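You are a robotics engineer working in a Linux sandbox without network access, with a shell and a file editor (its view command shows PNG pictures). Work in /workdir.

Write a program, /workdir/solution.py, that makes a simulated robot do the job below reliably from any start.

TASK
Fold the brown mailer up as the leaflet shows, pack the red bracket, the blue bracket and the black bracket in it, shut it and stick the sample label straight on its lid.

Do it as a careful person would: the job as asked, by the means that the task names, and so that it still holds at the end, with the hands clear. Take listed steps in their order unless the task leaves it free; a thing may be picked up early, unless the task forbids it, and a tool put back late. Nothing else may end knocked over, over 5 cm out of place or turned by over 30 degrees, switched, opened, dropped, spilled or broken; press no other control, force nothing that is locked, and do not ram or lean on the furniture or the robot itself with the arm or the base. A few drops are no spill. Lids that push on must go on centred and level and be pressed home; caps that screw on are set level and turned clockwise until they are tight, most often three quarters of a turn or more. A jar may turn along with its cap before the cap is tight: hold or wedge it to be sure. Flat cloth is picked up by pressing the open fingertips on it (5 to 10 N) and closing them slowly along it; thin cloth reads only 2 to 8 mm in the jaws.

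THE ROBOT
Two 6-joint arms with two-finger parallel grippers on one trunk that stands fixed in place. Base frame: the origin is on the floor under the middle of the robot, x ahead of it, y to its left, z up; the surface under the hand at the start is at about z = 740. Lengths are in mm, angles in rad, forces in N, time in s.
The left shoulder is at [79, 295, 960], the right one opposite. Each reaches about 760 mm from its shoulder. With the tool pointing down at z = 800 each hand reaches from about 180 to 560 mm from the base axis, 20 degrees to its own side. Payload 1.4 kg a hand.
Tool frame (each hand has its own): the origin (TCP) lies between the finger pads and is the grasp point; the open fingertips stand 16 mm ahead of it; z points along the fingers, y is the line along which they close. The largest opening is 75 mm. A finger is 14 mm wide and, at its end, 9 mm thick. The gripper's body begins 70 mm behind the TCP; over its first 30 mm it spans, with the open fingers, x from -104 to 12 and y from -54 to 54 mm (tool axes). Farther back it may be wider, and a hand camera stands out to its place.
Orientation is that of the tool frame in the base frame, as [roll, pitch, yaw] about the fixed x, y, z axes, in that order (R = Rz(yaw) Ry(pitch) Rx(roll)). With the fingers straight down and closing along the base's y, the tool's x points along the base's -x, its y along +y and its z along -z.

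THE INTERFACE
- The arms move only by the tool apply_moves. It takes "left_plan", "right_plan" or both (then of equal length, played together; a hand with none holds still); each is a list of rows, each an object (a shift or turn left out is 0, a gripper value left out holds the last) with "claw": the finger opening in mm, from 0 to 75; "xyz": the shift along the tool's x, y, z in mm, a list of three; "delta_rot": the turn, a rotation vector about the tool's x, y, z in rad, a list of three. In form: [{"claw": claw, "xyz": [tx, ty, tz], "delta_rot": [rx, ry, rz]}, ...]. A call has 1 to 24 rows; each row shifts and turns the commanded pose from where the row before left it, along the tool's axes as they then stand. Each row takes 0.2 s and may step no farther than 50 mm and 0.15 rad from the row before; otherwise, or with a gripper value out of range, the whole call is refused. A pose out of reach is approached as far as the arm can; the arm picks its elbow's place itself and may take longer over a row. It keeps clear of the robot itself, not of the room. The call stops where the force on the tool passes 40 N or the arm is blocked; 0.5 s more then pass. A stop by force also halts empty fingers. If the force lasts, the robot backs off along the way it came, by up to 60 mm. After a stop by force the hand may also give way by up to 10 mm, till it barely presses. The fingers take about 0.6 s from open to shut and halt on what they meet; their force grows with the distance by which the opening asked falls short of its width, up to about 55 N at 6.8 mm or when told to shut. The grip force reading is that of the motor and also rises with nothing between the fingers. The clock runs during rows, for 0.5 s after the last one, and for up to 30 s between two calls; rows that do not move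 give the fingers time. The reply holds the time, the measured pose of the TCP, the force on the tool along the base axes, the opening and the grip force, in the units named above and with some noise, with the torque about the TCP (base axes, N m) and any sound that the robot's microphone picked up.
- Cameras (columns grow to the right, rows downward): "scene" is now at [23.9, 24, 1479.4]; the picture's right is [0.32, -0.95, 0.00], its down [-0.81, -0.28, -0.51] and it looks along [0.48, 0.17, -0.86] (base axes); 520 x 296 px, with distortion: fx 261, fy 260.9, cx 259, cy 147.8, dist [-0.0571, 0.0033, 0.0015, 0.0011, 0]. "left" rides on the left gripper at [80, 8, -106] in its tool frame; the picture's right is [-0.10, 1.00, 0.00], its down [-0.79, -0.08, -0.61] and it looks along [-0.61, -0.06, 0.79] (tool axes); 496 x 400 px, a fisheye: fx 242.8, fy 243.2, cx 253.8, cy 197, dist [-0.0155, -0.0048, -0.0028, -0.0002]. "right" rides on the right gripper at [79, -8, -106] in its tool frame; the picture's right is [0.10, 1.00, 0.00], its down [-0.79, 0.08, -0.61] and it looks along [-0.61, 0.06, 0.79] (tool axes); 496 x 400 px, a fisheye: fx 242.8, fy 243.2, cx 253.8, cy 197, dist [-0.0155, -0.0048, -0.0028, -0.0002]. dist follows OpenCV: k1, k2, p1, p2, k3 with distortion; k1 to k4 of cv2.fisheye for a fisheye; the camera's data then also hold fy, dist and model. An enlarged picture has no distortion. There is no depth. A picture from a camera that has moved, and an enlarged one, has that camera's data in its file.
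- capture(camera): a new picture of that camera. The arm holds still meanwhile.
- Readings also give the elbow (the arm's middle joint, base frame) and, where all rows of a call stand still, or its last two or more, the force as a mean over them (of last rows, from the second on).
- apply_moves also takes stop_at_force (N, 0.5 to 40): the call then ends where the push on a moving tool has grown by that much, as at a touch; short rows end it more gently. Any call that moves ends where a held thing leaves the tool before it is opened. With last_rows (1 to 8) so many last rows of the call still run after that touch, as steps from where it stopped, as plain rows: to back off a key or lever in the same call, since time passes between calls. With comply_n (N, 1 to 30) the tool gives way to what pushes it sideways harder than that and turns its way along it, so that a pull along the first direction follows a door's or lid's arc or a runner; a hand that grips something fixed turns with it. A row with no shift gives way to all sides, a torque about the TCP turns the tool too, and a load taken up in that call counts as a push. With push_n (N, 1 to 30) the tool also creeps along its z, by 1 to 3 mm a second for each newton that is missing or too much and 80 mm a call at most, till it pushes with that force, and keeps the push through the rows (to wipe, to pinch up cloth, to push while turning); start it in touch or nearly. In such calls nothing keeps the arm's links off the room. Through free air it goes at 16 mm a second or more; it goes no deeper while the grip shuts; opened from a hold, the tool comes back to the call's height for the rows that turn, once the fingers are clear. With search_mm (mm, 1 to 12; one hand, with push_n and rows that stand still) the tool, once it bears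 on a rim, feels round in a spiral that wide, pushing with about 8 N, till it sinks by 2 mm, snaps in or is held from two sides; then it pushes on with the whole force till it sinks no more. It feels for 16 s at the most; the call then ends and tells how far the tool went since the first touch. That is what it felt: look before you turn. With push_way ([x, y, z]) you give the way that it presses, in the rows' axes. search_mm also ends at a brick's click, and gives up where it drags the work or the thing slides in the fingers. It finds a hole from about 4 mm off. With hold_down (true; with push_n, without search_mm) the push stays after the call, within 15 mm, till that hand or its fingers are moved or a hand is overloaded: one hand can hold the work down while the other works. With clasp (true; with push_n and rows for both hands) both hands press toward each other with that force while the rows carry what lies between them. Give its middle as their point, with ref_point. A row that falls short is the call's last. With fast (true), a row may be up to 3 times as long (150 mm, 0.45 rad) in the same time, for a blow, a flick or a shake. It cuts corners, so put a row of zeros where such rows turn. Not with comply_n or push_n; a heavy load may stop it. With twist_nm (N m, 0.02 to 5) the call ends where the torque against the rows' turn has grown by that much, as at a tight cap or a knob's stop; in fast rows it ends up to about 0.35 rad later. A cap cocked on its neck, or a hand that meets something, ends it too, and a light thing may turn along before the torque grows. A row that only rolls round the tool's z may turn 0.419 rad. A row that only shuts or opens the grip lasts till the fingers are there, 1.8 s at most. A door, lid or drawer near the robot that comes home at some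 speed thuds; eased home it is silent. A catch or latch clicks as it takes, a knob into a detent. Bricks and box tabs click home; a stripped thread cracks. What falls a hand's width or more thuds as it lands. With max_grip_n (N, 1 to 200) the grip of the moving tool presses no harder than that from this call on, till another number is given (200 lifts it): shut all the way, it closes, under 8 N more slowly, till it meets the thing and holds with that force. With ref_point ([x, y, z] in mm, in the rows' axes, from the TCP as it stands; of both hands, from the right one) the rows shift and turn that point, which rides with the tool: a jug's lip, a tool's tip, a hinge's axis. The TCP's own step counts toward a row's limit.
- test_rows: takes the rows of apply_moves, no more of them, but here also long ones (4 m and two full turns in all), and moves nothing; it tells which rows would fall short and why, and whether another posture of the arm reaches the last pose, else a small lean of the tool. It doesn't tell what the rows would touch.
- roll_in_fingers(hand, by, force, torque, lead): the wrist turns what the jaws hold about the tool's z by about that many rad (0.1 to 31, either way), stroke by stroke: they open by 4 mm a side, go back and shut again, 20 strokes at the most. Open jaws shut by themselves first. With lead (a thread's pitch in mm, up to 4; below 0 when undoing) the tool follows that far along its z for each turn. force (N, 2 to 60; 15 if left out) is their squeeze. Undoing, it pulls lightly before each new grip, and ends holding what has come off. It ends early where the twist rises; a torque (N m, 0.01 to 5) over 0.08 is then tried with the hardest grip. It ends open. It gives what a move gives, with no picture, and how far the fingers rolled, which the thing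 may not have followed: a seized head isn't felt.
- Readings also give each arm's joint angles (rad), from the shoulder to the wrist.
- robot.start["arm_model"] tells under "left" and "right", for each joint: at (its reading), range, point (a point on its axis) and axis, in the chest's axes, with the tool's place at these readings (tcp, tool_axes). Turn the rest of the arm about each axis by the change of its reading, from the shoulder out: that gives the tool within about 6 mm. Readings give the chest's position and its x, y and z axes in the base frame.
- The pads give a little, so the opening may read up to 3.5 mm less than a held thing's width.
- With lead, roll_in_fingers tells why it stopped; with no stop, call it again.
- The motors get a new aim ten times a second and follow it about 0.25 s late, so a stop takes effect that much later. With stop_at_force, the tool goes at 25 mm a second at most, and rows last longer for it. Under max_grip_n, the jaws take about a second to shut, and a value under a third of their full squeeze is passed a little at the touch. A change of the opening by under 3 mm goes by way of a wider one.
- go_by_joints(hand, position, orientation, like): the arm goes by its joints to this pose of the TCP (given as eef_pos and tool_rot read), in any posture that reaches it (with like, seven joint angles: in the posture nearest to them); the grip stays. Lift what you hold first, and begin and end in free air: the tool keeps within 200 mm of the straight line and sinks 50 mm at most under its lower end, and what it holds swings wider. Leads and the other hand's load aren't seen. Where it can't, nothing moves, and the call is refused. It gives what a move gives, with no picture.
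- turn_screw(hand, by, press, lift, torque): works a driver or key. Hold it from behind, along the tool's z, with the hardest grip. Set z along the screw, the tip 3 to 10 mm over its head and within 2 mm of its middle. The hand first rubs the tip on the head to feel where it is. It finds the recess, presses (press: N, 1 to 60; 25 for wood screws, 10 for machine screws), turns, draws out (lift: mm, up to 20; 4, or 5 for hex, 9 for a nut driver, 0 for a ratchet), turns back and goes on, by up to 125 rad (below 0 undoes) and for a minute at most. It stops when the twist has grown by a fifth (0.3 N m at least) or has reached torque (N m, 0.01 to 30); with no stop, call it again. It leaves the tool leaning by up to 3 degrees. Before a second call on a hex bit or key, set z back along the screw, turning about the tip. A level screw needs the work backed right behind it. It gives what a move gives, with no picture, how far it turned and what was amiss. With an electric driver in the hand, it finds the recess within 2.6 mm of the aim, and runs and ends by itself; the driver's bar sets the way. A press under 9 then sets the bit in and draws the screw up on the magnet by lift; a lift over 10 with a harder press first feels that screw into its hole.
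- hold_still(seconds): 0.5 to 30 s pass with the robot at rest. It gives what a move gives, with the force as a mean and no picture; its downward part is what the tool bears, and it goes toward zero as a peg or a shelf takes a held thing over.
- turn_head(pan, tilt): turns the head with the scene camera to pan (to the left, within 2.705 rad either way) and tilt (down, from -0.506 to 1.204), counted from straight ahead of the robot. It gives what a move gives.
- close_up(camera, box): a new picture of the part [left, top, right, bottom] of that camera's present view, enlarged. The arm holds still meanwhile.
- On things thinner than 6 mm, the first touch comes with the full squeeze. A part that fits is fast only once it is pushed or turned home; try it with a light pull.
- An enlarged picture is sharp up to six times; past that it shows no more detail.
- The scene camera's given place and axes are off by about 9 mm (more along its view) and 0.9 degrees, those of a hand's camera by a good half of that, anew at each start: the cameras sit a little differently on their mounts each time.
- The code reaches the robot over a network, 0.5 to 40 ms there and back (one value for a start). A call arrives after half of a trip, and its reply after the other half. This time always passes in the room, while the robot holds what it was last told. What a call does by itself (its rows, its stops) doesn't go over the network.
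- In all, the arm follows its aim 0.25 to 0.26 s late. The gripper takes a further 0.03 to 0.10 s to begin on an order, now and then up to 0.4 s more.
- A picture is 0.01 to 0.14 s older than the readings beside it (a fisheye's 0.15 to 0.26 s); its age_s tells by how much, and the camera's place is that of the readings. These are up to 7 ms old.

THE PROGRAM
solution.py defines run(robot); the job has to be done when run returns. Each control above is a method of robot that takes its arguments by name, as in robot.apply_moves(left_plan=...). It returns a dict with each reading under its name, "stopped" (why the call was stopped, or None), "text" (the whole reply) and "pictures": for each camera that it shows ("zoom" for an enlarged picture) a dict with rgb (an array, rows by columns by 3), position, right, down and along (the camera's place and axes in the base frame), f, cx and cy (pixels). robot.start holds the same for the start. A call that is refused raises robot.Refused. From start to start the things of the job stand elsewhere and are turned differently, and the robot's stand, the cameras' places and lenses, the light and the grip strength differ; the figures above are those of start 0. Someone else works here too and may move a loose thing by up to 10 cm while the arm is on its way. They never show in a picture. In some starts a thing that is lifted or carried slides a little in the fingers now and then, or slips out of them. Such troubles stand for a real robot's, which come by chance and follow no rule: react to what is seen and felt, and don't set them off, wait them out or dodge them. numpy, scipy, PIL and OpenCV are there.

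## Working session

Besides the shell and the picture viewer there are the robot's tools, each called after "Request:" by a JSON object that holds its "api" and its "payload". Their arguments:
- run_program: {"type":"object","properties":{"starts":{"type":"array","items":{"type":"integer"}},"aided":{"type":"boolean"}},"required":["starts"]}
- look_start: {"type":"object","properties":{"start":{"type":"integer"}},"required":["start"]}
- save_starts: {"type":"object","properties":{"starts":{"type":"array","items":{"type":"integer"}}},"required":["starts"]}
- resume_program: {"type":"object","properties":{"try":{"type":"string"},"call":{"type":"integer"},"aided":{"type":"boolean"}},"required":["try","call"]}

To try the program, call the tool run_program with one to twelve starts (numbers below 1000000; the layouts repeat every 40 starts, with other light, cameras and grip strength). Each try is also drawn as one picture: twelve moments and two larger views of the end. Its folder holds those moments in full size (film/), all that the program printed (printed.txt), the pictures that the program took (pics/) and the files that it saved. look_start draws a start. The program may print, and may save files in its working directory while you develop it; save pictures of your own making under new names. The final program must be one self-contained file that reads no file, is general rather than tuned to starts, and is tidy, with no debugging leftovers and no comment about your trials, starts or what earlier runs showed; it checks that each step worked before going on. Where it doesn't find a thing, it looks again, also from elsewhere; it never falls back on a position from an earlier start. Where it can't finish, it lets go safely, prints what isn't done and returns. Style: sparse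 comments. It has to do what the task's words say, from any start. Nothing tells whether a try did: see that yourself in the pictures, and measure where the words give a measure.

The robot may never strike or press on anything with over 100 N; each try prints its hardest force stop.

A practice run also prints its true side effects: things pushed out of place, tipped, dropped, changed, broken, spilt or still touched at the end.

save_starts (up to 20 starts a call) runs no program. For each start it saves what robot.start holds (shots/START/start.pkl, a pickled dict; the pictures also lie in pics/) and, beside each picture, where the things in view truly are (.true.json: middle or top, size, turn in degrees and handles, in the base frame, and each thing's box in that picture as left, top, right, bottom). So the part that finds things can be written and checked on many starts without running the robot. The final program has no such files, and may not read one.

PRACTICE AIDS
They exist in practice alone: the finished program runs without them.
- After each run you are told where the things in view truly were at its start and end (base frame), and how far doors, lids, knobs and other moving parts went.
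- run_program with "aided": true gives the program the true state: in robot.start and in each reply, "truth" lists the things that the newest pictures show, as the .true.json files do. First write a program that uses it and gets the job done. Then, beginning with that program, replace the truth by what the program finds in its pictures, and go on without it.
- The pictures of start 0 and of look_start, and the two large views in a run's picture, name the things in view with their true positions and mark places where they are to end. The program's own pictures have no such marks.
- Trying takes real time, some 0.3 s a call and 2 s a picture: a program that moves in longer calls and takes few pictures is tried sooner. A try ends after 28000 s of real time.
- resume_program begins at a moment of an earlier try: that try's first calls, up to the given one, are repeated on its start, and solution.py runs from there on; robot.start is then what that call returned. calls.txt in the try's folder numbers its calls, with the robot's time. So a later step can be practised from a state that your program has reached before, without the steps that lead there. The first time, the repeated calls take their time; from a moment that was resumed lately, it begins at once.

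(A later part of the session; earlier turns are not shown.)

View /workdir/tmp/rect.png

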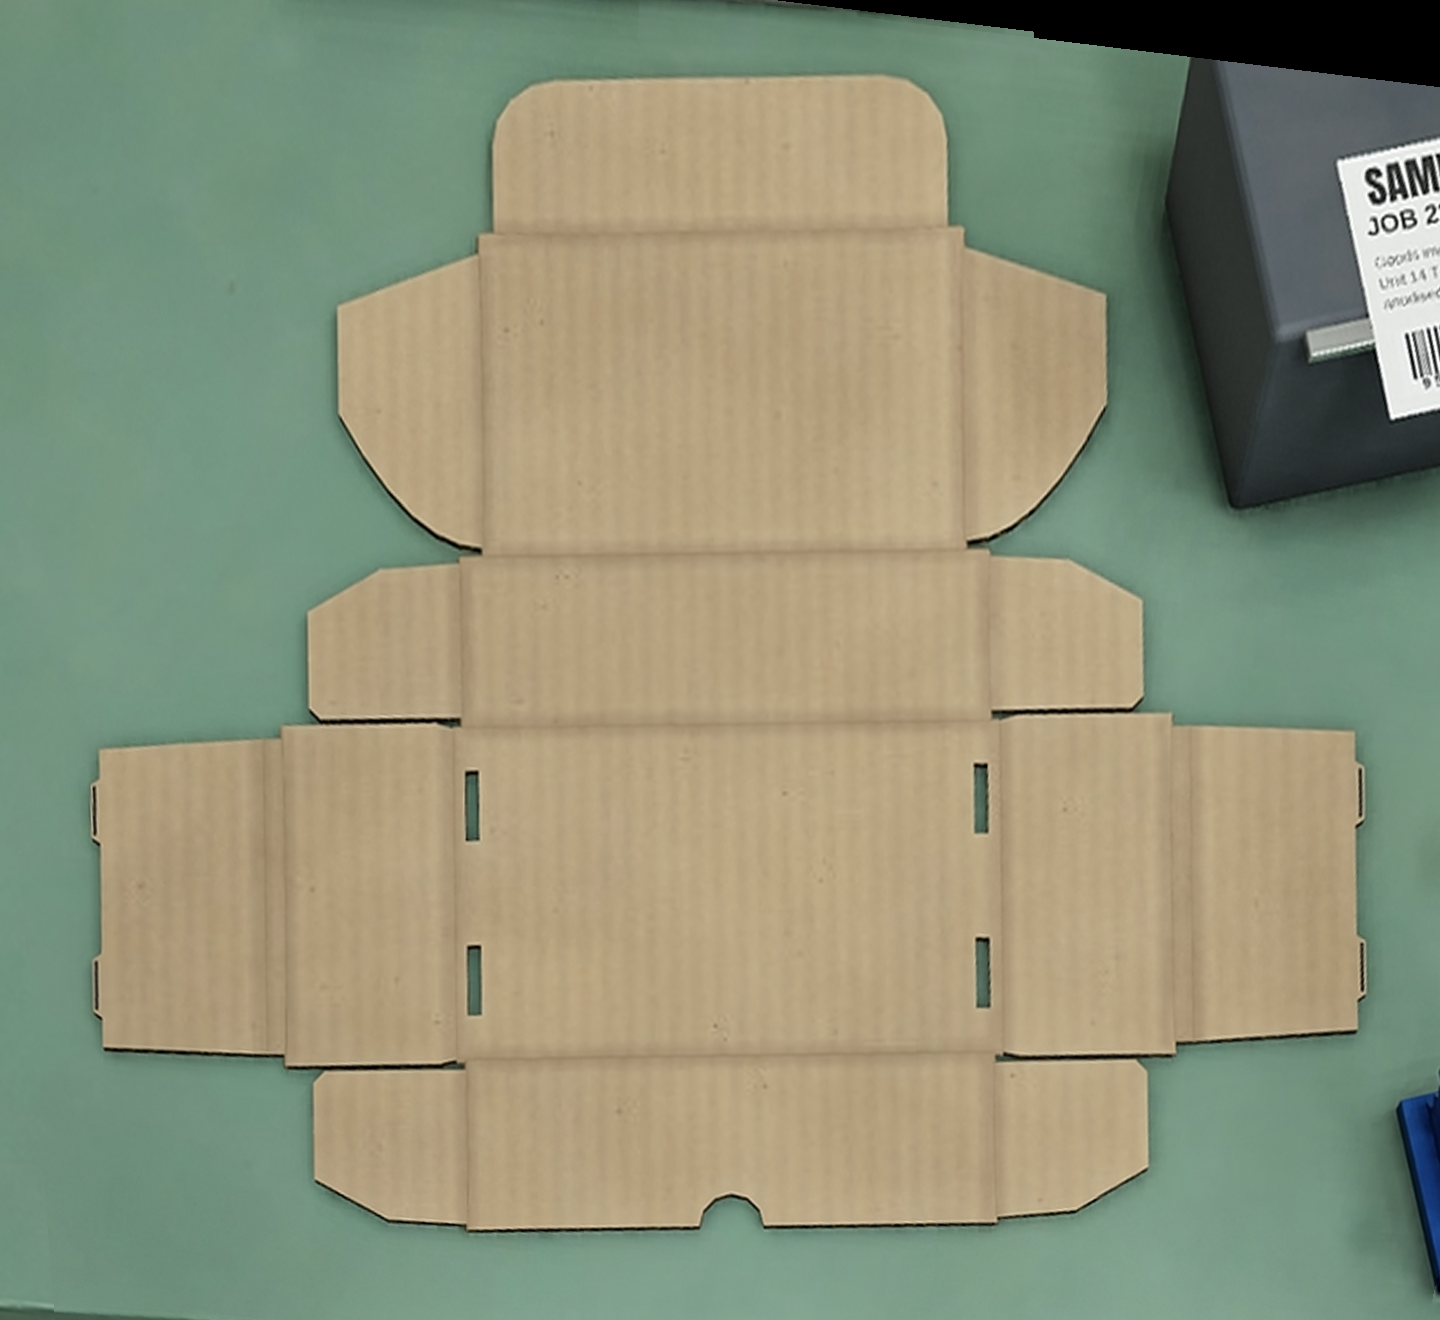

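```bash
cd /workdir; cat > tmp/pts.py <<'EOF'
import numpy as np
def cv(u,v):
    x,y=u-728.5,-(v-890); a=np.radians(-0.88)
    return np.array([x*np.cos(a)-y*np.sin(a),x*np.sin(a)+y*np.cos(a)])/2.934
P={'tucktop':[(720,77),(880,75),(910,82),(932,100),(943,122),(946,145),(947,228),(560,80),(530,87),(508,105),(496,128),(493,150),(495,234)],
'lid':[(963,227),(479,235),(964,248),(479,255),(1106,294),(338,305),(1106,403),(339,413),(967,541),(481,548),(1060,478),(1025,517),(995,536)],
'back':[(989,550),(460,557),(990,557),(460,564),(1070,560),(380,570),(1142,600),(308,611),(1143,697),(309,708),(1131,709),(321,720),(992,710),(461,719)],
'side':[(1000,719),(1018,714),(1171,713),(283,727),(1172,726),(283,739),(1355,732),(100,750),(1357,1030),(104,1048),(1175,1042),(1175,1054)],
'tabs':[(1355,761),(1364,765),(1365,822),(1356,827),(1357,936),(1365,940),(1366,996),(1357,1001),(91,783),(92,840)],
'front':[(997,1062),(1136,1060),(1147,1072),(1148,1168),(1077,1211),(997,1217),(997,1221),(467,1229),(700,1226),(731,1193),(763,1225),(314,1083),(315,1179),(388,1219)],
'slots':[(974,764),(988,833),(976,937),(990,1007),(466,771),(480,841),(468,945),(482,1015)]}
for k,v in P.items(): print(k,[tuple(cv(*p).round(1).tolist()) for p in v])
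EOF
python3 tmp/pts.py; python3 -c "
from PIL import Image
im=Image.open('tmp/rect.png'); im.crop((1150,690,1400,1080)).resize((750,1170),Image.LANCZOS).save('tmp/m.png')"
```

```text
tucktop [(1.4, 277.1), (55.9, 277.0), (66.1, 274.4), (73.5, 268.2), (77.1, 260.6), (78.0, 252.8), (77.9, 224.5), (-53.2, 276.9), (-63.4, 274.7), (-71.0, 268.7), (-75.2, 260.9), (-76.4, 253.4), (-76.1, 224.8)]
lid [(83.4, 224.7), (-81.6, 224.5), (83.6, 217.6), (-81.7, 217.7), (131.8, 201.1), (-130.0, 201.4), (131.2, 164.0), (-130.2, 164.6), (83.1, 117.7), (-82.6, 117.8), (115.1, 138.7), (103.0, 125.6), (92.7, 119.2)]
back [(90.6, 114.5), (-89.8, 114.9), (90.9, 112.1), (-89.8, 112.5), (118.1, 110.7), (-117.1, 110.9), (142.4, 96.7), (-141.8, 97.3), (142.3, 63.6), (-142.0, 64.2), (138.1, 59.6), (-138.0, 60.1), (90.7, 60.0), (-90.3, 59.7)]
side [(93.4, 56.9), (99.6, 58.5), (151.7, 58.0), (-151.0, 57.9), (152.0, 53.6), (-151.0, 53.8), (214.3, 50.6), (-213.5, 51.0), (213.5, -51.0), (-213.7, -50.6), (151.4, -54.1), (151.3, -58.2)]
tabs [(214.2, 40.7), (217.2, 39.3), (217.3, 19.8), (214.2, 18.2), (213.9, -19.0), (216.7, -20.4), (216.7, -39.5), (213.6, -41.1), (-216.7, 39.8), (-216.7, 20.4)]
front [(90.6, -60.0), (138.0, -60.1), (141.7, -64.2), (141.5, -96.9), (117.1, -111.2), (89.8, -112.8), (89.8, -114.2), (-90.9, -114.2), (-11.5, -114.4), (-0.7, -103.3), (10.0, -114.3), (-142.3, -63.6), (-142.4, -96.3), (-117.8, -110.3)]
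slots [(84.3, 41.7), (88.7, 18.1), (84.1, -17.3), (88.5, -41.2), (-88.8, 41.9), (-84.4, 18.0), (-89.1, -17.4), (-84.7, -41.3)]
```

```bash
cd /workdir
cat > tmp/vis0.py <<'EOF'
import numpy as np,cv2,pickle
from scipy.spatial.transform import Rotation as Rot
from scipy.optimize import least_squares
from scipy.ndimage import map_coordinates
HALF=[(0,-103.3),(5.5,-104.8),(9.5,-108.8),(11,-114.3),(90.2,-114.3),(90.2,-112.5),(117.5,-110.8),(142,-96.8),(142,-64),(138,-60),(142,-58.2),(151.4,-58.2),(151.4,-53.9),(213.8,-50.8),(213.8,-41),(217,-39.5),(217,-20),(213.8,-18.5),(213.8,18.5),(217,20),(217,39.5),(213.8,41),(213.8,50.8),(151.4,53.9),(151.4,58.2),(142,58.2),(138,60),(142,64),(142,96.8),(117.5,110.8),(90.2,112.5),(90.2,114.5),(92.3,119.2),(102.6,125.6),(114.7,138.7),(130.8,164.3),(130.8,201.2),(82.6,217.6),(82.6,224.6),(77.1,224.6),(77.1,253),(76.1,260.7),(72.2,268.4),(64.7,274.5),(54.5,277),(0,277)]
OUT=np.array(HALF+[(-x,y) for x,y in HALF[-2:0:-1]])
def samples(poly,step=4,minlen=7):
    P=[];N=[]
    for a,b in zip(poly,np.roll(poly,-1,0)):
        L=np.linalg.norm(b-a)
        if L<minlen: continue
        t=(b-a)/L
        for s in np.linspace(2.5,L-2.5,max(1,int(L/step))): P.append(a+t*s);N.append([t[1],-t[0]])
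    return np.array(P),np.array(N)
def axes(p): return np.column_stack([p['right'],p['down'],p['along']])
def project(p,Q):
    x,y,z=Q[...,0],Q[...,1],Q[...,2]
    m=p.get('model')
    if m=='fisheye':
        r=np.hypot(x,y)+1e-9; th=np.arctan2(r,z); k=p['dist']; t2=th*th
        s=th*(1+t2*(k[0]+t2*(k[1]+t2*(k[2]+t2*k[3]))))/r
        u,v=x*s,y*s
    else:
        u,v=x/z,y/z
        if m=='radial':
            k1,k2,p1,p2,k3=p['dist']; r2=u*u+v*v; s=1+r2*(k1+r2*(k2+r2*k3))
            u,v=u*s+2*p1*u*v+p2*(r2+2*u*u),v*s+p1*(r2+2*v*v)+2*p2*u*v
    return np.stack([p['cx']+p['f']*u,p['cy']+p.get('fy',p['f'])*v],-1)
def chroma(rgb):
    f=rgb.astype(float); return (f[...,0]-f[...,1])/(f.sum(-1)+30), f.sum(-1)/3
def edges(p,uv,n,rad):
    c,b=chroma(p['rgb']); s=np.arange(-rad-3,rad+3.01,.5)
    q=uv[:,None]+s[None,:,None]*n[:,None]
    C=map_coordinates(c,[q[...,1],q[...,0]],order=1,cval=np.nan); B=map_coordinates(b,[q[...,1],q[...,0]],order=1,cval=np.nan)
    out=np.full(len(uv),np.nan)
    for i in range(len(uv)):
        cr=np.where((C[i,:-1]>-.015)&(C[i,1:]<=-.015))[0]
        best=None
        for j in cr:
            if j<6 or j>len(s)-8: continue
            if C[i,j-6]>.02 and C[i,j+7]<-.04 and B[i,j+7]>60:
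                mid=(C[i,j-6]+C[i,j+7])/2
                k=j-6+np.argmax(C[i,j-6:j+8]<mid)
                d=s[k-1]+.5*(C[i,k-1]-mid)/(C[i,k-1]-C[i,k])
                if best is None or abs(d)<abs(best): best=d
        if best is not None: out[i]=best
    return out
def fit(p,Rm,cm,rads=(25,15,8,4,3)):
    P,N=samples(OUT); W=np.c_[P,np.full(len(P),2.)]@Rm.T+cm; W2=W+np.c_[N,0*N[:,0]]@Rm.T
    T=np.c_[-N[:,1],N[:,0],0*N[:,0]]@Rm.T
    R0=axes(p); t0=np.array(p['position']); x=np.zeros(6)
    def pr(x,W): return project(p,(W-t0-x[:3])@(Rot.from_rotvec(x[3:]).as_matrix()@R0))
    for rad in rads:
        uv=pr(x,W); t=pr(x,W+T)-uv; t/=np.linalg.norm(t,axis=1)[:,None]; n=np.c_[t[:,1],-t[:,0]]
        n*=np.sign(((pr(x,W2)-uv)*n).sum(1))[:,None]
        d=edges(p,uv,n,rad); ok=np.isfinite(d); tgt=uv[ok]+n[ok]*d[ok,None]
        f=lambda x: np.r_[((pr(x,W[ok])-tgt)*n[ok]).sum(1),x[:3]/20,x[3:]/.1]
        r=least_squares(f,x,loss='soft_l1',f_scale=rad/8,x_scale=[1,1,1,.005,.005,.005]); x=r.x
    return x,ok.sum(),np.median(abs(r.fun)),pr(x,W),ok
if __name__=='__main__':
    L=pickle.load(open('runs/004_start6/log.pkl','rb'))
    a=np.radians(-85.6); Rm=Rot.from_rotvec([0,0,a]).as_matrix(); cm=np.array([451,53,740.])
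    ims=[];res=[]
    for t,r in L:
        if 'clock' in r: last=r
        if t in('cap','start'):
            p=r['pictures']['left']; x,n,e,uv,ok=fit(p,Rm,cm)
            tcp=np.array(last['left_eef_pos']); dR=Rot.from_rotvec(x[3:]).as_matrix()
            tt=p['position']+x[:3]+dR@(tcp-p['position'])
            Rt=Rot.from_euler('xyz',last['left_tool_rot']).as_matrix()
            print(n,round(e,2),'dcam',x[:3].round(1),'rot',np.degrees(x[3:]).round(2),'tool',np.degrees(Rt.T@x[3:]).round(2),'dtcp',(tt-tcp).round(1),last['left_joint angles'])
            res.append((last,p,x))
            im=p['rgb'].copy()
            for q,o in zip(uv,ok): cv2.circle(im,(int(round(q[0])),int(round(q[1]))),0,(255,0,0) if o else (0,0,255),-1)
            ims.append(im)
    pickle.dump(res,open('tmp/cal.pkl','wb'))
    cv2.imwrite('tmp/m.png',np.vstack([np.hstack(ims[i:i+3]) for i in (0,3)])[...,::-1])
EOF
python3 tmp/vis0.py
```

```text
228 0.21 dcam [ 1.6 -2.5 -1.4] rot [ 1.48 -2.49  2.12] tool [-1.51 -2.49 -2.09] dtcp [6.3 3.2 2.1] [0.822, 0.401, 0.0, 1.435, 1.299, 1.578, 0.82]
231 0.23 dcam [ 1.4 -2.7 -1.1] rot [ 2.89 -1.26  1.29] tool [-2.74 -1.47 -1.38] dtcp [ 5.   4.  -2.7] [0.386, 0.899, 0.0, 1.094, 1.243, 1.122, 0.246]
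276 0.17 dcam [ -5.4 -10.    4.9] rot [ 0.47 -3.46  1.92] tool [-3.21 -0.01 -2.36] dtcp [ 2.2 -6.8  8.9] [0.721, 0.546, 0.0, 1.395, 1.054, 2.019, -0.45]
248 0.14 dcam [-3.9 -9.7  5.3] rot [ 1.25 -3.    2.22] tool [-3.33  0.28 -2.08] dtcp [ 4.1 -5.6  6.3] [0.686, 0.698, 0.0, 1.08, 1.253, 1.703, -0.469]
304 0.22 dcam [ 0.1 -1.8  0.9] rot [ 1.82 -1.85  2.08] tool [-0.81 -2.46 -2.09] dtcp [1.3 4.1 5.1] [0.478, 0.405, 0.0, 1.599, 1.105, 1.698, 1.038]
289 0.22 dcam [-1.1 -5.   4. ] rot [ 1.58 -1.91  2.63] tool [-2.69 -1.48 -1.91] dtcp [2.8 1.9 6.7] [0.473, 0.396, 0.0, 1.606, 0.846, 1.627, 0.213]
262 0.18 dcam [-1.2 -7.9  0.1] rot [ 1.14 -3.81  1.66] tool [-2.9 -1.7 -2.7] dtcp [ 6.2 -3.5  5. ] [0.689, 0.761, 0.0, 1.026, 1.489, 1.902, 0.096]
263 0.17 dcam [-2.8 -8.6  2.9] rot [ 0.81 -3.71  1.85] tool [-3.25 -0.38 -2.67] dtcp [ 5.5 -5.   6.4] [0.742, 0.792, 0.0, 1.14, 1.262, 1.944, -0.295]
270 0.21 dcam [-3.8 -8.9  4.7] rot [ 0.85 -3.39  2.02] tool [-3.15 -0.29 -2.5 ] dtcp [ 3.2 -4.5  9. ] [0.637, 0.611, 0.0, 1.513, 0.908, 2.018, -0.318]
268 0.17 dcam [-1.7 -4.   7.1] rot [ 1.96 -1.81  2.66] tool [-3.31  0.49 -1.74] dtcp [5.3 0.5 5.1] [0.391, 0.394, 0.0, 1.758, 0.785, 1.276, -0.611]
284 0.17 dcam [ 1.1 -5.4 -0.1] rot [ 1.9  -3.26  1.69] tool [-2.11 -2.29 -2.72] dtcp [6.  0.4 5.5] [0.49, 0.792, 0.0, 1.103, 1.417, 1.887, 0.433]
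246 0.21 dcam [ 0.7 -4.4  0.3] rot [ 2.37 -2.42  1.9 ] tool [-1.9  -2.41 -2.39] dtcp [3.7 2.4 5.3] [0.384, 0.801, 0.0, 1.045, 1.381, 1.768, 0.602]
229 0.19 dcam [-0.4 -2.9  1. ] rot [ 1.08 -2.74  2.15] tool [-0.76 -2.54 -2.51] dtcp [0.2 2.  7. ] [0.583, 0.431, 0.0, 1.555, 1.082, 2.023, 1.026]
```

```bash
cd /workdir; cat > tmp/cal1.py <<'EOF'
import numpy as np,pickle,sys
sys.path.insert(0,'tmp')
from vis0 import *
np.set_printoptions(suppress=True,linewidth=200)
res=pickle.load(open('tmp/cal.pkl','rb'))
st=res[0][0]; M=st['arm_model']['left']
J=[0,1,3,4,5,6]
pt=np.array(M['point'])[J]; ax=np.array(M['axis'])[J]; ax/=np.linalg.norm(ax,axis=1)[:,None]; q0=np.array(M['at'])[J]
tcp=np.array(M['tcp']); TA=np.array(M['tool_axes']).T; TA=Rot.from_matrix(TA).as_matrix()
def fk(q):
    R=np.eye(3); t=np.zeros(3)
    for i in range(6):
        Ri=Rot.from_rotvec(ax[i]*(q[i]-q0[i])).as_matrix()
        t=t+R@(pt[i]-Ri@pt[i]); R=R@Ri
    return R@tcp+t+[0,0,960],R@TA
for r,p,x in res:
    q=np.array(r['left_joint angles'])[J]; t,R=fk(q)
    Rt=Rot.from_euler('xyz',r['left_tool_rot']).as_matrix()
    print((t-r['left_eef_pos']).round(1),np.degrees(Rot.from_matrix(R@Rt.T).as_rotvec()).round(2),(Rt.T@(p['position']-r['left_eef_pos'])).round(1),(Rt.T@p['along']).round(3),r['chest position'])
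def resid(z,mode):
    out=[]
    for r,p,x in res:
        q=np.array(r['left_joint angles'])[J]
        t0,R0=fk(q)
        dq=z[:6].copy()
        if mode>=2:
            # gravity sag
            dq[1]+=z[18]*(np.hypot(t0[0]-60,t0[1]-300)-400)/400; dq[2]+=z[19]*np.cos(q[1]+q[2]-1.9)
        t,R=fk(q+dq)
        Rt=Rot.from_euler('xyz',r['left_tool_rot']).as_matrix(); tt=np.array(r['left_eef_pos'])
        Rr=R@R0.T@Rt; tr=tt+t-t0
        cR=Rr@Rot.from_rotvec(z[6:9]).as_matrix()@Rt.T@axes(p); cp=tr+Rr@(Rt.T@(p['position']-tt)+z[9:12])
        if mode>=1:
            B=Rot.from_rotvec(z[12:15]).as_matrix(); cp=B@(cp-[450,50,740])+[450,50,740]+z[15:18]; cR=B@cR
        tR=Rot.from_rotvec(x[3:]).as_matrix()@axes(p); tp=p['position']+x[:3]
        out.append(np.r_[cp-tp,Rot.from_matrix(cR@tR.T).as_rotvec()*200])
    return np.array(out)
sig=np.r_[[.05]*6,[.007]*3,[4]*3,[.005,.005,.008],[1,1,1],.02,.02]
for mode in range(3):
    r=least_squares(lambda z:np.r_[resid(z,mode).ravel(),z/sig*.7],np.zeros(20),x_scale=sig)
    z=r.x; print(mode,np.degrees(z[:6]).round(2),np.degrees(z[6:9]).round(2),z[9:12].round(1),np.degrees(z[12:15]).round(2),z[15:18].round(1),z[18:]); E=resid(z,mode); print(E.std(0).round(2))
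print(E.round(1))
EOF
python3 tmp/cal1.py
```

```text
[-0.2  0.6  0.3] [0.09 0.07 0.09] [  80.2    7.  -105.5] [-0.607 -0.059  0.792] [0.0, 0.0, 960.0]
[-0.1 -0.4  0. ] [-0.    0.06 -0.1 ] [  79.6    7.5 -105. ] [-0.608 -0.059  0.792] [0.0, 0.0, 960.0]
[ 0.1 -0.3  0.2] [-0.02 -0.1   0.06] [  79.     6.5 -105.7] [-0.608 -0.06   0.791] [0.0, 0.0, 960.0]
[-0.2 -0.4  0.2] [-0.11  0.07  0.03] [  78.7    6.7 -105.4] [-0.609 -0.061  0.791] [0.0, 0.0, 960.0]
[ 0.1  0.2 -0.1] [-0.03  0.04 -0.05] [  80.5    7.6 -105. ] [-0.608 -0.059  0.791] [0.0, 0.0, 960.0]
[-0.3 -0.3 -0.3] [-0.03 -0.03 -0.05] [  80.4    6.9 -105.3] [-0.609 -0.06   0.791] [0.0, 0.0, 960.0]
[-0.2 -0.5 -0.1] [-0.09  0.04  0.06] [  79.5    6.3 -105.6] [-0.608 -0.061  0.792] [0.0, 0.0, 960.0]
[-0.2 -0.1 -0. ] [-0.01 -0.03 -0.01] [  79.4    6.4 -105.3] [-0.609 -0.059  0.791] [0.0, 0.0, 960.0]
[0.2 0.1 0.5] [0.02 0.02 0.03] [  79.1    6.5 -105.7] [-0.608 -0.06   0.791] [0.0, 0.0, 960.0]
[-0.3  0.1 -0.2] [-0.03  0.06 -0.07] [  79.8    7.2 -105. ] [-0.609 -0.06   0.791] [0.0, 0.0, 960.0]
[ 0.5  0.1 -0.1] [ 0.06 -0.16  0.05] [  80.2    6.6 -105.4] [-0.609 -0.059  0.791] [0.0, 0.0, 960.0]
[0.1 0.1 0.3] [-0.04 -0.02  0.04] [  80.6    7.  -105.4] [-0.608 -0.06   0.792] [0.0, 0.0, 960.0]
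[-0.1 -0.3  0.3] [ 0.03 -0.07  0.04] [  80.9    7.  -105.8] [-0.609 -0.058  0.791] [0.0, 0.0, 960.0]
0 [ 1.03 -0.7   1.49 -1.88  2.45  2.84] [-0.63  0.15 -0.16] [-4.3  4.2 -6.2] [0. 0. 0.] [0. 0. 0.] [0. 0.]
[0.65 0.7  0.89 0.63 0.75 0.44]
1 [ 0.76 -0.42  0.92 -1.6   2.15  2.31] [-0.61  0.1  -0.14] [-4.6  4.1 -5.4] [ 0.21 -0.23  0.31] [-1.2  0.5  0.3] [0. 0.]
[0.5  0.62 0.7  0.45 0.49 0.38]
2 [ 0.75 -0.44  0.71 -1.59  2.15  2.3 ] [-0.62  0.1  -0.14] [-4.6  4.  -5.4] [ 0.2  -0.24  0.32] [-1.1  0.5  0.2] [0.0081263  0.00414988]
[0.51 0.61 0.69 0.44 0.49 0.38]
[[-1.3 -1.   0.1 -0.4 -0.  -0.2]
 [-0.  -0.1  0.8  0.2  0.4  0.6]
 [ 0.   0.5 -0.6 -0.1 -0.4  0.5]
 [ 0.7  1.  -0.1 -0.6 -0.1  0.1]
 [-0.1  0.5 -1.2 -0.1 -0.8  0.3]
 [ 0.5  0.6 -1.  -0.7 -0.4  0.3]
 [ 0.4 -0.5  1.3  0.9  1.  -0.3]
 [-0.5 -1.1  0.3  0.4  0.  -0.6]
 [-0.1 -0.1 -0.6  0.  -0.5  0. ]
 [ 0.  -0.1 -0.4 -0.2  0.3 -0.5]
 [-0.1 -0.3  0.6  0.7  0.8 -0.5]
 [ 0.6  0.5  0.2 -0.2  0.2 -0.2]
 [ 0.5  0.   0.5 -0.1 -0.4  0.1]]
```

```bash
cd /workdir
cat > src/a_base.py <<'EOF'
import cv2
import numpy as np
from scipy.ndimage import map_coordinates
from scipy.optimize import least_squares
from scipy.spatial.transform import Rotation

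TABLE = 740.0
HANDS = ("left", "right")
X, Y, Z = np.eye(3)
rad = np.radians


class Failed(Exception):
    pass


def vec(*a):
    return np.array(a, float)


def unit(v):
    v = np.asarray(v, float)
    return v / np.linalg.norm(v, axis=-1, keepdims=True)


def rot(v):
    x, y, z = v
    a = (x * x + y * y + z * z) ** 0.5
    if a < 1e-12:
        return np.eye(3)
    k = np.array([[0, -z, y], [z, 0, -x], [-y, x, 0]]) / a
    return np.eye(3) + np.sin(a) * k + (1 - np.cos(a)) * k @ k


def rotvec(r):
    return Rotation.from_matrix(r).as_rotvec()


def frame(r=np.eye(3), p=(0, 0, 0)):
    t = np.eye(4)
    t[:3, :3], t[:3, 3] = r, p
    return t


def inv(t):
    return frame(t[:3, :3].T, -t[:3, :3].T @ t[:3, 3])


def at(t, p):
    return np.asarray(p, float) @ t[:3, :3].T + t[:3, 3]


def nudge(x):
    return frame(rot(x[3:6]), x[:3])


def hinge(point, axis, angle):
    r = rot(np.asarray(axis, float) * angle)
    return frame(r, point - r @ point)


def flat(x, y, yaw, z=TABLE):
    return frame(rot(Z * yaw), (x, y, z))


def yaw_of(t):
    return np.arctan2(t[1, 0], t[0, 0])


def wrap(a, period=2 * np.pi):
    return (a + period / 2) % period - period / 2


def blend(a, b, s):
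    turn = rot(s * rotvec(b[:3, :3] @ a[:3, :3].T))
    return frame(turn @ a[:3, :3], (1 - s) * a[:3, 3] + s * b[:3, 3])


def gap(a, b):
    return np.linalg.norm(a[:3, 3] - b[:3, 3]), np.linalg.norm(rotvec(a[:3, :3].T @ b[:3, :3]))


def shifted(t, d):
    return frame(t[:3, :3], t[:3, 3] + d)


def read_pose(reply, hand):
    r = Rotation.from_euler("xyz", reply[hand + "_tool_rot"]).as_matrix()
    return frame(r, reply[hand + "_eef_pos"])


# ---------------------------------------------------------------- arms

JOINTS = [0, 1, 3, 4, 5, 6]


class Arm:
    """Kinematics; `offset` is what the joints truly stand at beyond their readings."""

    def __init__(self, hand, start):
        model = start["arm_model"][hand]
        chest = np.array(start["chest position"], float)
        self.hand = hand
        self.side = 1 if hand == "left" else -1
        self.points = np.array(model["point"])[JOINTS] + chest
        self.axes = unit(np.array(model["axis"])[JOINTS])
        self.zero = np.array(model["at"])[JOINTS]
        self.limits = np.array(model["range"])[JOINTS]
        axes = Rotation.from_matrix(np.array(model["tool_axes"]).T).as_matrix()
        self.tool = frame(axes, model["tcp"] + chest)
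        self.offset = np.zeros(6)
        self.mount = np.zeros(6)
        self.command = read_pose(start, hand)
        self.claw = 75.0
        self.note(start)

    def note(self, reply):
        self.q = np.array(reply[self.hand + "_joint angles"])[JOINTS]
        self.read = read_pose(reply, self.hand)
        self.force = np.array(reply[self.hand + "_wrist_force"])
        self.width = reply[self.hand + "_width"]

    def links(self, q):
        t, out = np.eye(4), []
        for p, a, d in zip(self.points, self.axes, q - self.zero):
            t = t @ hinge(p, a, d)
            out.append(t)
        return out

    def fk(self, q):
        return self.links(q)[-1] @ self.tool

    def ik(self, goal, q=None):
        q = (self.q if q is None else q).copy()
        for _ in range(40):
            links = self.links(q)
            t = links[-1] @ self.tool
            err = np.r_[goal[:3, 3] - t[:3, 3], 200 * rotvec(goal[:3, :3] @ t[:3, :3].T)]
            if np.abs(err).max() < 0.02:
                return q
            axes = np.array([l[:3, :3] @ a for l, a in zip(links, self.axes)])
            arms = t[:3, 3] - np.array([at(l, p) for l, p in zip(links, self.points)])
            jac = np.c_[np.cross(axes, arms), 200 * axes].T
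            step = np.linalg.solve(jac.T @ jac + 4 * np.eye(6), jac.T @ err)
            q += step * min(1, 0.5 / np.abs(step).max())
        return None

    def margin(self, q):
        return -1.0 if q is None else min((q - self.limits[:, 0]).min(), (self.limits[:, 1] - q).min())

    def solve(self, goal):
        """Joint readings that put the tool truly at goal."""
        q = self.ik(goal, self.zero)
        return None if q is None else wrap(q - self.offset)

    def reaches(self, goal, margin=0.04):
        return self.margin(self.solve(goal)) > margin

    def order(self, goal):
        q = self.solve(goal)
        if self.margin(q) < 0:
            raise Failed("a pose is out of the %s arm's reach" % self.hand)
        return self.fk(q)

    @property
    def pose(self):
        return self.fk(self.q + self.offset)

    @property
    def aim(self):
        q = self.ik(self.command)
        return self.fk(q + self.offset)


# ---------------------------------------------------------------- cameras

def camera_pose(pic):
    axes = np.column_stack([pic["right"], pic["down"], pic["along"]])
    return frame(Rotation.from_matrix(axes).as_matrix(), pic["position"])


def pixels(pic, q):
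    x, y, z = q[..., 0], q[..., 1], q[..., 2]
    if pic.get("model") == "fisheye":
        r = np.hypot(x, y) + 1e-9
        th = np.arctan2(r, z)
        s = th * np.polyval(np.r_[pic["dist"][::-1], 1], th * th) / r
        u, v = x * s, y * s
    else:
        u, v = x / np.maximum(z, 1), y / np.maximum(z, 1)
        if pic.get("model") == "radial":
            k1, k2, p1, p2, k3 = pic["dist"]
            r2 = np.minimum(u * u + v * v, 3)
            s = 1 + r2 * (k1 + r2 * (k2 + r2 * k3))
            u, v = (u * s + 2 * p1 * u * v + p2 * (r2 + 2 * u * u),
                    v * s + p1 * (r2 + 2 * v * v) + 2 * p2 * u * v)
    return np.stack([pic["cx"] + pic["f"] * u, pic["cy"] + pic.get("fy", pic["f"]) * v], -1)


def project(pic, cam, points):
    return pixels(pic, at(inv(cam), points))


def sample(image, uv):
    return map_coordinates(image, [uv[..., 1], uv[..., 0]], order=1, cval=np.nan)
EOF
cat > tmp/reach.py <<'EOF'
import sys,pickle
exec(open('src/a_base.py').read())
np.set_printoptions(suppress=True,linewidth=200,precision=2)
st=pickle.load(open('shots/0/start.pkl','rb'))
A=Arm('left',st)
print(A.limits)
for i in range(5): print(np.linalg.norm(A.points[i+1]-A.points[i]))
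D=np.diag([-1.,1,-1])
# max radial reach for tilt (outward lean of fingers) and roll, tip at z
for z in (756,815):
  for tilt in (-20,0,15,30,45,60,75,90):
    out=[]
    for roll in (0,60,90,110):
        rs=[r for r in range(100,800,5) if A.reaches(frame(rot(-Y*rad(tilt))@rot(Z*rad(roll))@D,(60+r,300,z)))]
        out.append((min(rs),max(rs)) if rs else None)
    print(z,tilt,out)
EOF
python3 tmp/reach.py
```

```text
[[-2.58  3.02]
 [-1.54  2.06]
 [ 0.03  3.05]
 [-1.54  1.54]
 [ 0.03  3.11]
 [-2.06  2.06]]
45.5116468609959
263.99465903688275
252.2389938134071
83.94128900606657
52.921640186222476
756 -20 [(100, 400), (100, 420), (100, 435), (100, 450)]
756 0 [(100, 490), (100, 510), (100, 530), (115, 545)]
756 15 [(130, 550), (145, 570), (165, 595), (185, 610)]
756 30 [(195, 615), (210, 635), (230, 650), (245, 665)]
756 45 [(255, 675), (265, 685), (275, 700), (280, 710)]
756 60 [(325, 720), (355, 725), (380, 735), (400, 740)]
756 75 [(470, 745), (490, 745), (505, 745), (515, 745)]
756 90 [(595, 750), (595, 740), (600, 730), (150, 725)]
815 -20 [(100, 380), (100, 395), (100, 415), (100, 425)]
815 0 [(100, 480), (100, 500), (100, 525), (100, 540)]
815 15 [(100, 545), (100, 565), (100, 585), (130, 600)]
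815 30 [(145, 610), (175, 630), (205, 650), (225, 665)]
815 45 [(240, 670), (255, 685), (275, 700), (290, 715)]
815 60 [(305, 720), (310, 730), (100, 740), (100, 745)]
815 75 [(415, 755), (100, 755), (100, 760), (105, 760)]
815 90 [(565, 765), (575, 760), (585, 750), (590, 745)]
```

```bash
cd /workdir; cat > src/b_rig.py <<'EOF'


# ---------------------------------------------------------------- the robot

DOWN = np.diag([-1.0, 1.0, -1.0])


class Rig:
    """Moves both hands along true poses and keeps track of what they were told."""

    def __init__(self, robot):
        self.robot = robot
        self.arms = {h: Arm(h, robot.start) for h in HANDS}
        self.last = robot.start
        self.head = np.zeros(6)

    def __getitem__(self, hand):
        return self.arms[hand]

    def call(self, name, **args):
        reply = getattr(self.robot, name)(**args)
        if "left_eef_pos" in reply:
            self.last = reply
            for arm in self.arms.values():
                arm.note(reply)
        return reply

    def play(self, paths, **options):
        """paths: hand -> [(commanded pose, opening)], one row each. Returns why it stopped."""
        count = max(len(p) for p in paths.values())
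        for first in range(0, count, 24):
            plans, ends = {}, {}
            for hand, path in paths.items():
                here, rows = self[hand].command, []
                for k in range(first, min(first + 24, count)):
                    pose, claw = path[min(k, len(path) - 1)]
                    step = inv(here) @ pose
                    rows.append({"xyz": step[:3, 3].tolist(), "claw": float(np.clip(claw, 0, 75)),
                                 "delta_rot": rotvec(step[:3, :3]).tolist()})
                    here = pose
                plans[hand + "_plan"], ends[hand] = rows, (here, claw)
            reply = self.call("apply_moves", **plans, **options)
            for hand, (pose, claw) in ends.items():
                self[hand].command = self[hand].read if reply["stopped"] else pose
                self[hand].claw = claw
            if reply["stopped"]:
                return reply["stopped"]
        return None

    def move(self, step=25.0, turn=0.12, rest=0, options=None, **ways):
        """ways: hand -> true pose, (pose, opening), or a list of these; both hands go leg by leg."""
        ways = {h: w if isinstance(w, list) else [w] for h, w in ways.items()}
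        paths = {h: [] for h in ways}
        here = {h: (self[h].aim, self[h].claw) for h in ways}
        for k in range(max(map(len, ways.values()))):
            goals = {}
            for hand, way in ways.items():
                leg = way[min(k, len(way) - 1)]
                goals[hand] = leg if isinstance(leg, tuple) else (leg, here[hand][1])
            spans = [gap(here[h][0], goals[h][0]) for h in ways]
            count = int(np.ceil(max(max(d / step, a / turn, 1) for d, a in spans)))
            for hand in ways:
                (a, ca), (b, cb) = here[hand], goals[hand]
                paths[hand] += [(self[hand].order(blend(a, b, s)), ca + s * (cb - ca))
                                for s in np.arange(1, count + 1) / count]
            here = goals
        for path in paths.values():
            path += [path[-1]] * rest
        return self.play(paths, **(options or {}))

    def jump(self, hand, pose):
        arm = self[hand]
        q = arm.solve(pose)
        order = arm.order(pose)
        self.call("go_by_joints", hand=hand, position=order[:3, 3].tolist(),
                  orientation=Rotation.from_matrix(order[:3, :3]).as_euler("xyz").tolist(),
                  like=np.insert(q, 2, 0).tolist())
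        arm.command = order

    def grip(self, rest=0, options=None, **claws):
        return self.play({h: [(self[h].command, c)] * (1 + rest) for h, c in claws.items()}, **(options or {}))

    def picture(self, camera, box=None):
        if box is None:
            pic = self.call("capture", camera=camera)["pictures"][camera]
        else:
            pic = self.call("close_up", camera=camera, box=[int(b) for b in box])["pictures"]["zoom"]
        return pic
EOF
cat > build.py <<'EOF'
import sys,glob
parts=sorted(glob.glob('src/[a-y]_*.py'))
s=''.join(open(p).read() for p in parts)
for extra in sys.argv[1:]: s+='\n\n'+open(extra).read()
open('solution.py','w').write(s)
EOF
mkdir -p exp; cat > exp/e2.py <<'EOF'
import pickle
np.set_printoptions(suppress=True,linewidth=200,precision=1)
def run(robot):
    g=Rig(robot); L=[]
    g.jump('right',frame(DOWN,(300,-330,1000)))
    sc=g.picture('scene'); cam=camera_pose(sc)
    A=g['left']
    def shot(tag):
        c=project(sc,cam,at(A.pose,(-10,0,-50)))
        p=g.picture('scene',[c[0]-70,c[1]-40,c[0]+70,c[1]+40])
        L.append((tag,p,A.q.copy(),A.width))
    rng=np.random.default_rng(1)
    n=0
    while n<14:
        p=vec(420,60,1000)+rng.uniform(-60,60,3)
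        v=unit(p-cam[:3,3])
        R=Rotation.random(random_state=rng).as_matrix()
        if abs(R[:,2]@v)>0.25: continue
        k=n%4
        if k==0 and R[:,0]@v<.95: continue
        if k==1 and R[:,1]@v<.95: continue
        if k==2 and abs(R[:,0]@v)>.8 : continue
        if k==3 and abs(R[:,1]@v)<.95: continue
        T=frame(R,p)
        if not A.reaches(T,.1) or R[2,2]>0.3: continue
        try: g.jump('left',T)
        except robot.Refused as e:
            print(e); continue
        g.grip(left=75 if n<8 else 0,rest=2)
        shot(n); n+=1
    pickle.dump((L,robot.start),open('log.pkl','wb'))
EOF
python3 build.py exp/e2.py
```

```text
(no output)
```

Request:
{"api": "run_program", "payload": {"starts": [6]}}

```text
start 6: the program ran to its end; ended at 40 s after 44 calls; force stops 0; side effects: none; picture: runs/005_start6/film.png
truly, at the start (base frame, mm): brown mailer middle [451.0, 53.0, 741.0], turned -86.0 degrees; red bracket middle [473.0, -246.0, 758.0], turned -1.0 degrees; brown mailer inside top [455.0, 53.0, 743.0], turned -86.0 degrees; blue bracket middle [364.0, -201.0, 758.0], turned 106.0 degrees; black bracket middle [401.0, -269.0, 758.0], turned -48.0 degrees; sample label middle [614.0, -165.0, 815.0], turned -74.0 degrees; brown mailer front wall middle [367.0, 46.0, 741.0], turned to 0.0 degrees (shut 90.0, open 0.0); brown mailer right front ear middle [376.0, -68.0, 741.0], turned to -0.0 degrees (shut 90.0, open 0.0); brown mailer right inner wall middle [466.0, -134.0, 741.0], turned to 0.0 degrees (shut 90.0, open 0.0); brown mailer left front ear middle [359.0, 161.0, 741.0], turned to -0.0 degrees (shut 90.0, open 0.0); pallet bracket middle [420.0, -373.0, 762.0], turned -93.0 degrees; brown mailer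 right wall top middle [463.0, -102.0, 741.0], turned to 0.0 degrees (shut 90.0, open 0.0); brown mailer right outer wall middle [461.0, -70.0, 741.0], turned to -0.0 degrees (shut 90.0, open 0.0); pallet bracket middle [420.0, -427.0, 762.0], turned -90.0 degrees; brown mailer left outer wall middle [442.0, 175.0, 741.0], turned to -0.0 degrees (shut 90.0, open 0.0); pallet bracket middle [520.0, -373.0, 762.0], turned -88.0 degrees
truly, at the end (base frame, mm): brown mailer middle [451.0, 53.0, 741.0], turned -86.0 degrees; red bracket middle [473.0, -246.0, 758.0], turned -1.0 degrees; brown mailer inside top [455.0, 53.0, 743.0], turned -86.0 degrees; blue bracket middle [364.0, -201.0, 758.0], turned 106.0 degrees; black bracket middle [401.0, -269.0, 758.0], turned -48.0 degrees; sample label middle [614.0, -165.0, 815.0], turned -74.0 degrees; brown mailer back wall middle [537.0, 59.0, 741.0], turned to -0.0 degrees (shut 90.0, open 0.0); brown mailer front wall middle [367.0, 46.0, 741.0], turned to 0.0 degrees (shut 90.0, open 0.0); brown mailer right outer wall middle [461.0, -70.0, 741.0], turned to -0.0 degrees (shut 90.0, open 0.0); brown mailer right back ear middle [544.0, -56.0, 741.0], turned to 0.0 degrees (shut 90.0, open 0.0); brown mailer left outer wall middle [442.0, 175.0, 741.0], turned to -0.0 degrees (shut 90.0, open 0.0); pallet bracket middle [420.0, -373.0, 762.0], turned -93.0 degrees; brown mailer left back ear middle [527.0, 173.0, 741.0], turned to 0.0 degrees (shut 90.0, open 0.0); brown mailer right front ear middle [376.0, -68.0, 741.0], turned to -0.0 degrees (shut 90.0, open 0.0); brown mailer right wall top middle [463.0, -102.0, 741.0], turned to 0.0 degrees (shut 90.0, open 0.0); brown mailer lid middle [620.0, 65.0, 741.0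], turned to -0.0 degrees (shut 90.0, open 0.0)
truly, parts that move: brown mailer front wall turns from 90 (shut) to 0 (open) degrees: 0 at the start, 0 to 0 on the way, 0 at the end; brown mailer right front ear turns from 90 (shut) to 0 (open) degrees: -0 at the start, -0 to -0 on the way, -0 at the end; brown mailer right inner wall turns from 90 (shut) to 0 (open) degrees: 0 at the start, 0 to 0 on the way, 0 at the end; brown mailer left front ear turns from 90 (shut) to 0 (open) degrees: -0 at the start, -0 to -0 on the way, -0 at the end; brown mailer right wall top turns from 90 (shut) to 0 (open) degrees: 0 at the start, 0 to 0 on the way, 0 at the end; brown mailer right outer wall turns from 90 (shut) to 0 (open) degrees: -0 at the start, -0 to -0 on the way, -0 at the end; brown mailer left outer wall turns from 90 (shut) to 0 (open) degrees: -0 at the start, -0 to -0 on the way, -0 at the end; brown mailer left wall top turns from 90 (shut) to 0 (open) degrees: 0 at the start, 0 to 0 on the way, 0 at the end
```

```bash
cd /workdir; cat > mont.py <<'EOF'
import sys,glob
from PIL import Image,ImageDraw
# usage: mont.py cols scale files...
cols=int(sys.argv[1]); sc=float(sys.argv[2]); fs=sys.argv[3:]
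ims=[Image.open(f).convert('RGB') for f in fs]
w=max(i.width for i in ims); h=max(i.height for i in ims)
W=Image.new('RGB',(w*cols,h*((len(ims)+cols-1)//cols)))
for i,(im,f) in enumerate(zip(ims,fs)):
    ImageDraw.Draw(im).text((3,3),f.split('/')[-1],fill=(255,0,0)); W.paste(im,((i%cols)*w,(i//cols)*h))
W.resize((int(W.width*sc),int(W.height*sc)),Image.LANCZOS).save('/workdir/tmp/m.png')
EOF
python3 mont.py 3 1 runs/005_start6/pics/*zoom.png
```

```text
(no output)
```

View /workdir/tmp/m.png

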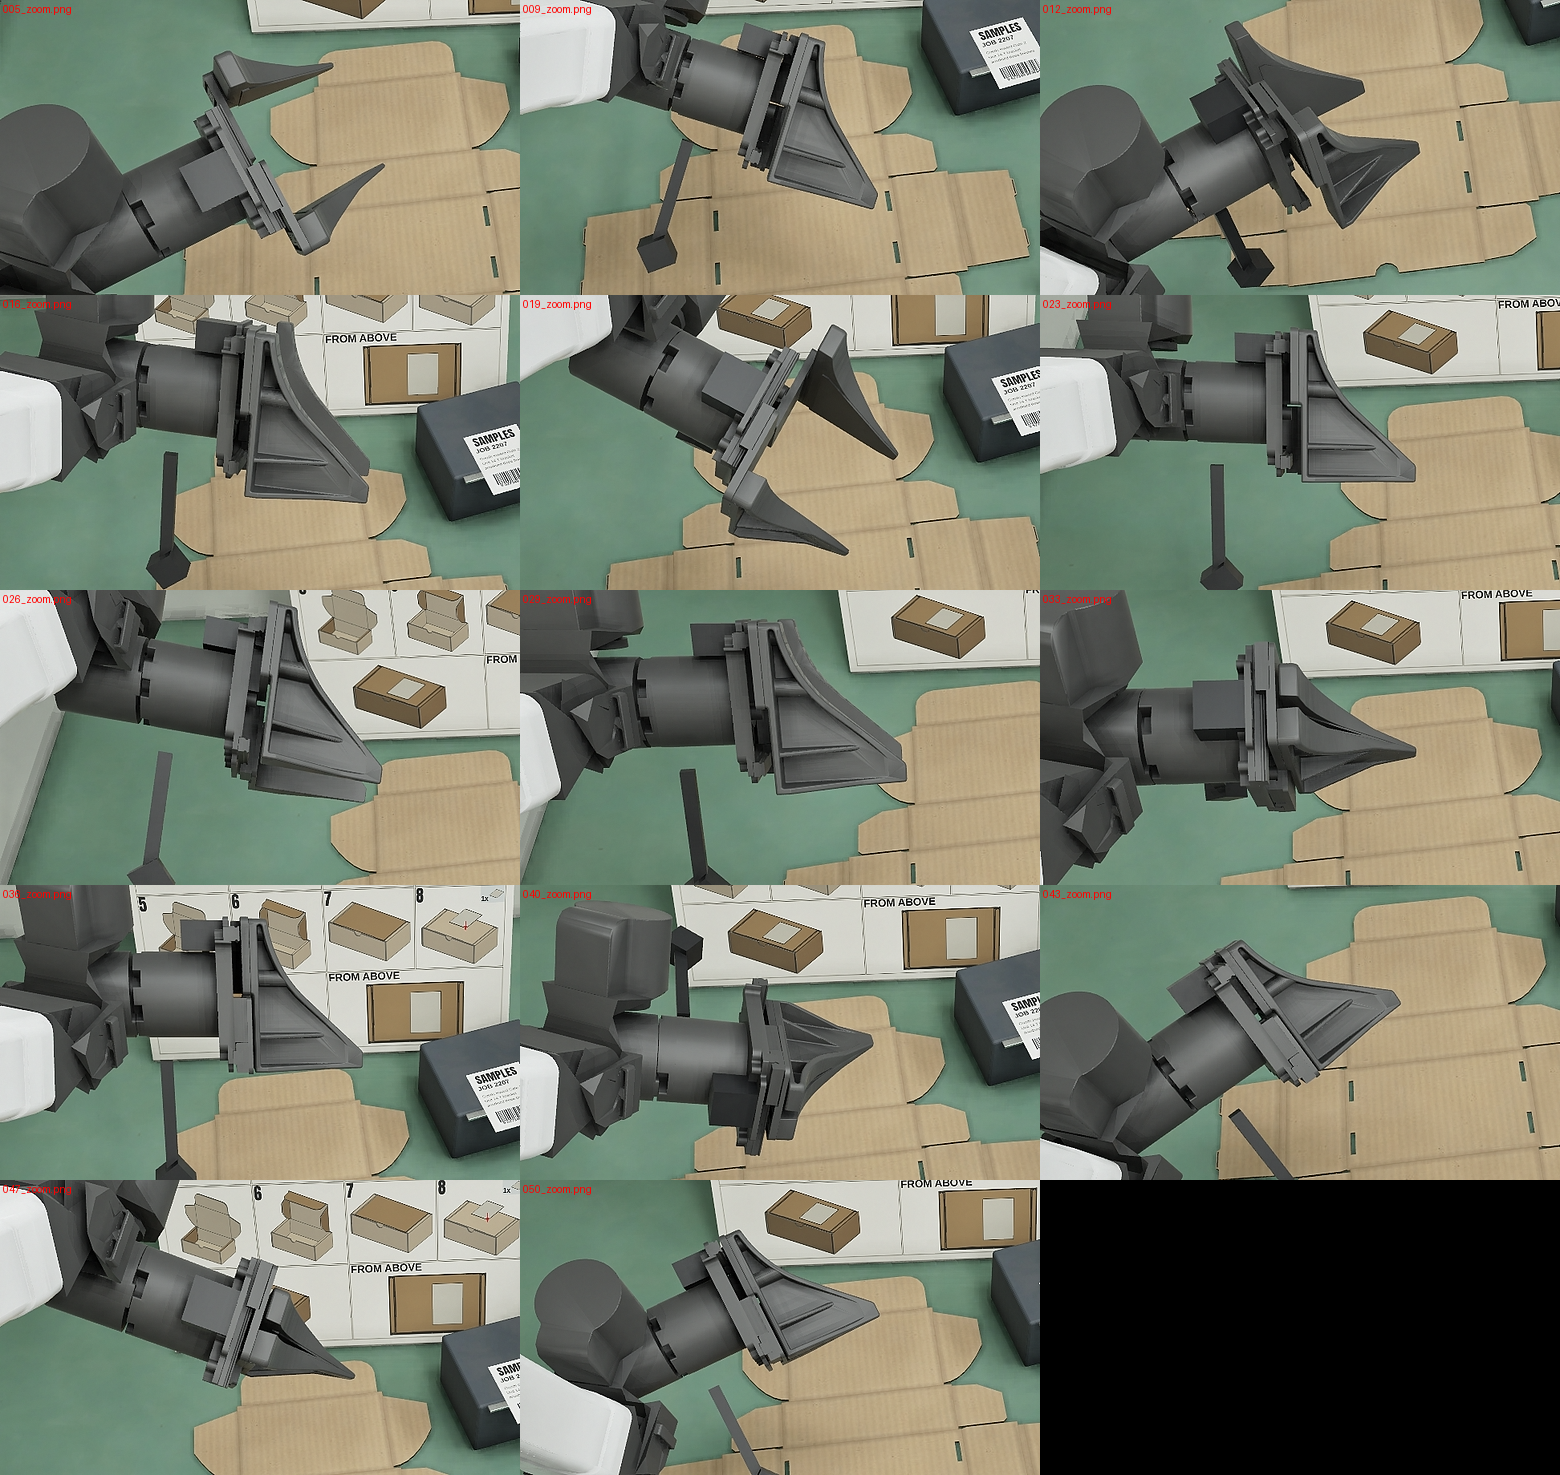

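```bash
cd /workdir; cat > tmp/fing.py <<'EOF'
import sys,pickle
exec(open('src/a_base.py').read())
L,st=pickle.load(open('runs/005_start6/log.pkl','rb'))
A=Arm('left',st); off=rad([0.76,-0.42,0.92,-1.6,2.15,2.31])
ims=[]
for i,plane,c in [(4,'y',0),(8,'y',0),(7,'x',0),(0,'x',0),(11,'x',0),(12,'y',0)]:
    tag,p,q,w=L[i]; T=A.fk(q+off); cam=camera_pose(p)
    print(i,w,(inv(T)@cam)[:3,3].round())
    S=3.5
    if plane=='y':
        a=np.arange(-125,35,1/S); c=np.sign((inv(T)@cam)[1,3])*w/2
    else: a=np.arange(-80,80,1/S)
    z=np.arange(-130,30,1/S); Aa,Zz=np.meshgrid(a,z)
    P=np.stack([Aa,0*Aa+c,Zz],-1) if plane=='y' else np.stack([0*Aa,Aa,Zz],-1)
    uv=project(p,cam,at(T,P)).astype(np.float32)
    im=cv2.remap(p['rgb'],uv[...,0],uv[...,1],cv2.INTER_CUBIC); im=(255*(im/255.)**.6).astype(np.uint8)
    for v in range(-120,100,20):
        k=int((v-a[0])*S); 
        if 0<=k<im.shape[1]: im[::3,k]=(255,0,0) if v==0 else (255,255,0)
        k=int((v-z[0])*S)
        if 0<=k<im.shape[0]: im[k,::3]=(255,0,0) if v==0 else (255,255,0)
    ims.append(im)
cv2.imwrite('tmp/m.png',np.vstack([np.hstack(ims[:3]),np.hstack(ims[3:])])[...,::-1])
EOF
python3 tmp/fing.py
```

```text
4 75.2 [-567. -159.  -25.]
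8 0.0 [-540. -185.  -10.]
7 75.2 [ -98. -581.    1.]
0 75.2 [-595.  -26. -102.]
11 0.0 [-114. -599. -109.]
12 0.0 [-613.  -79.  -80.]
```

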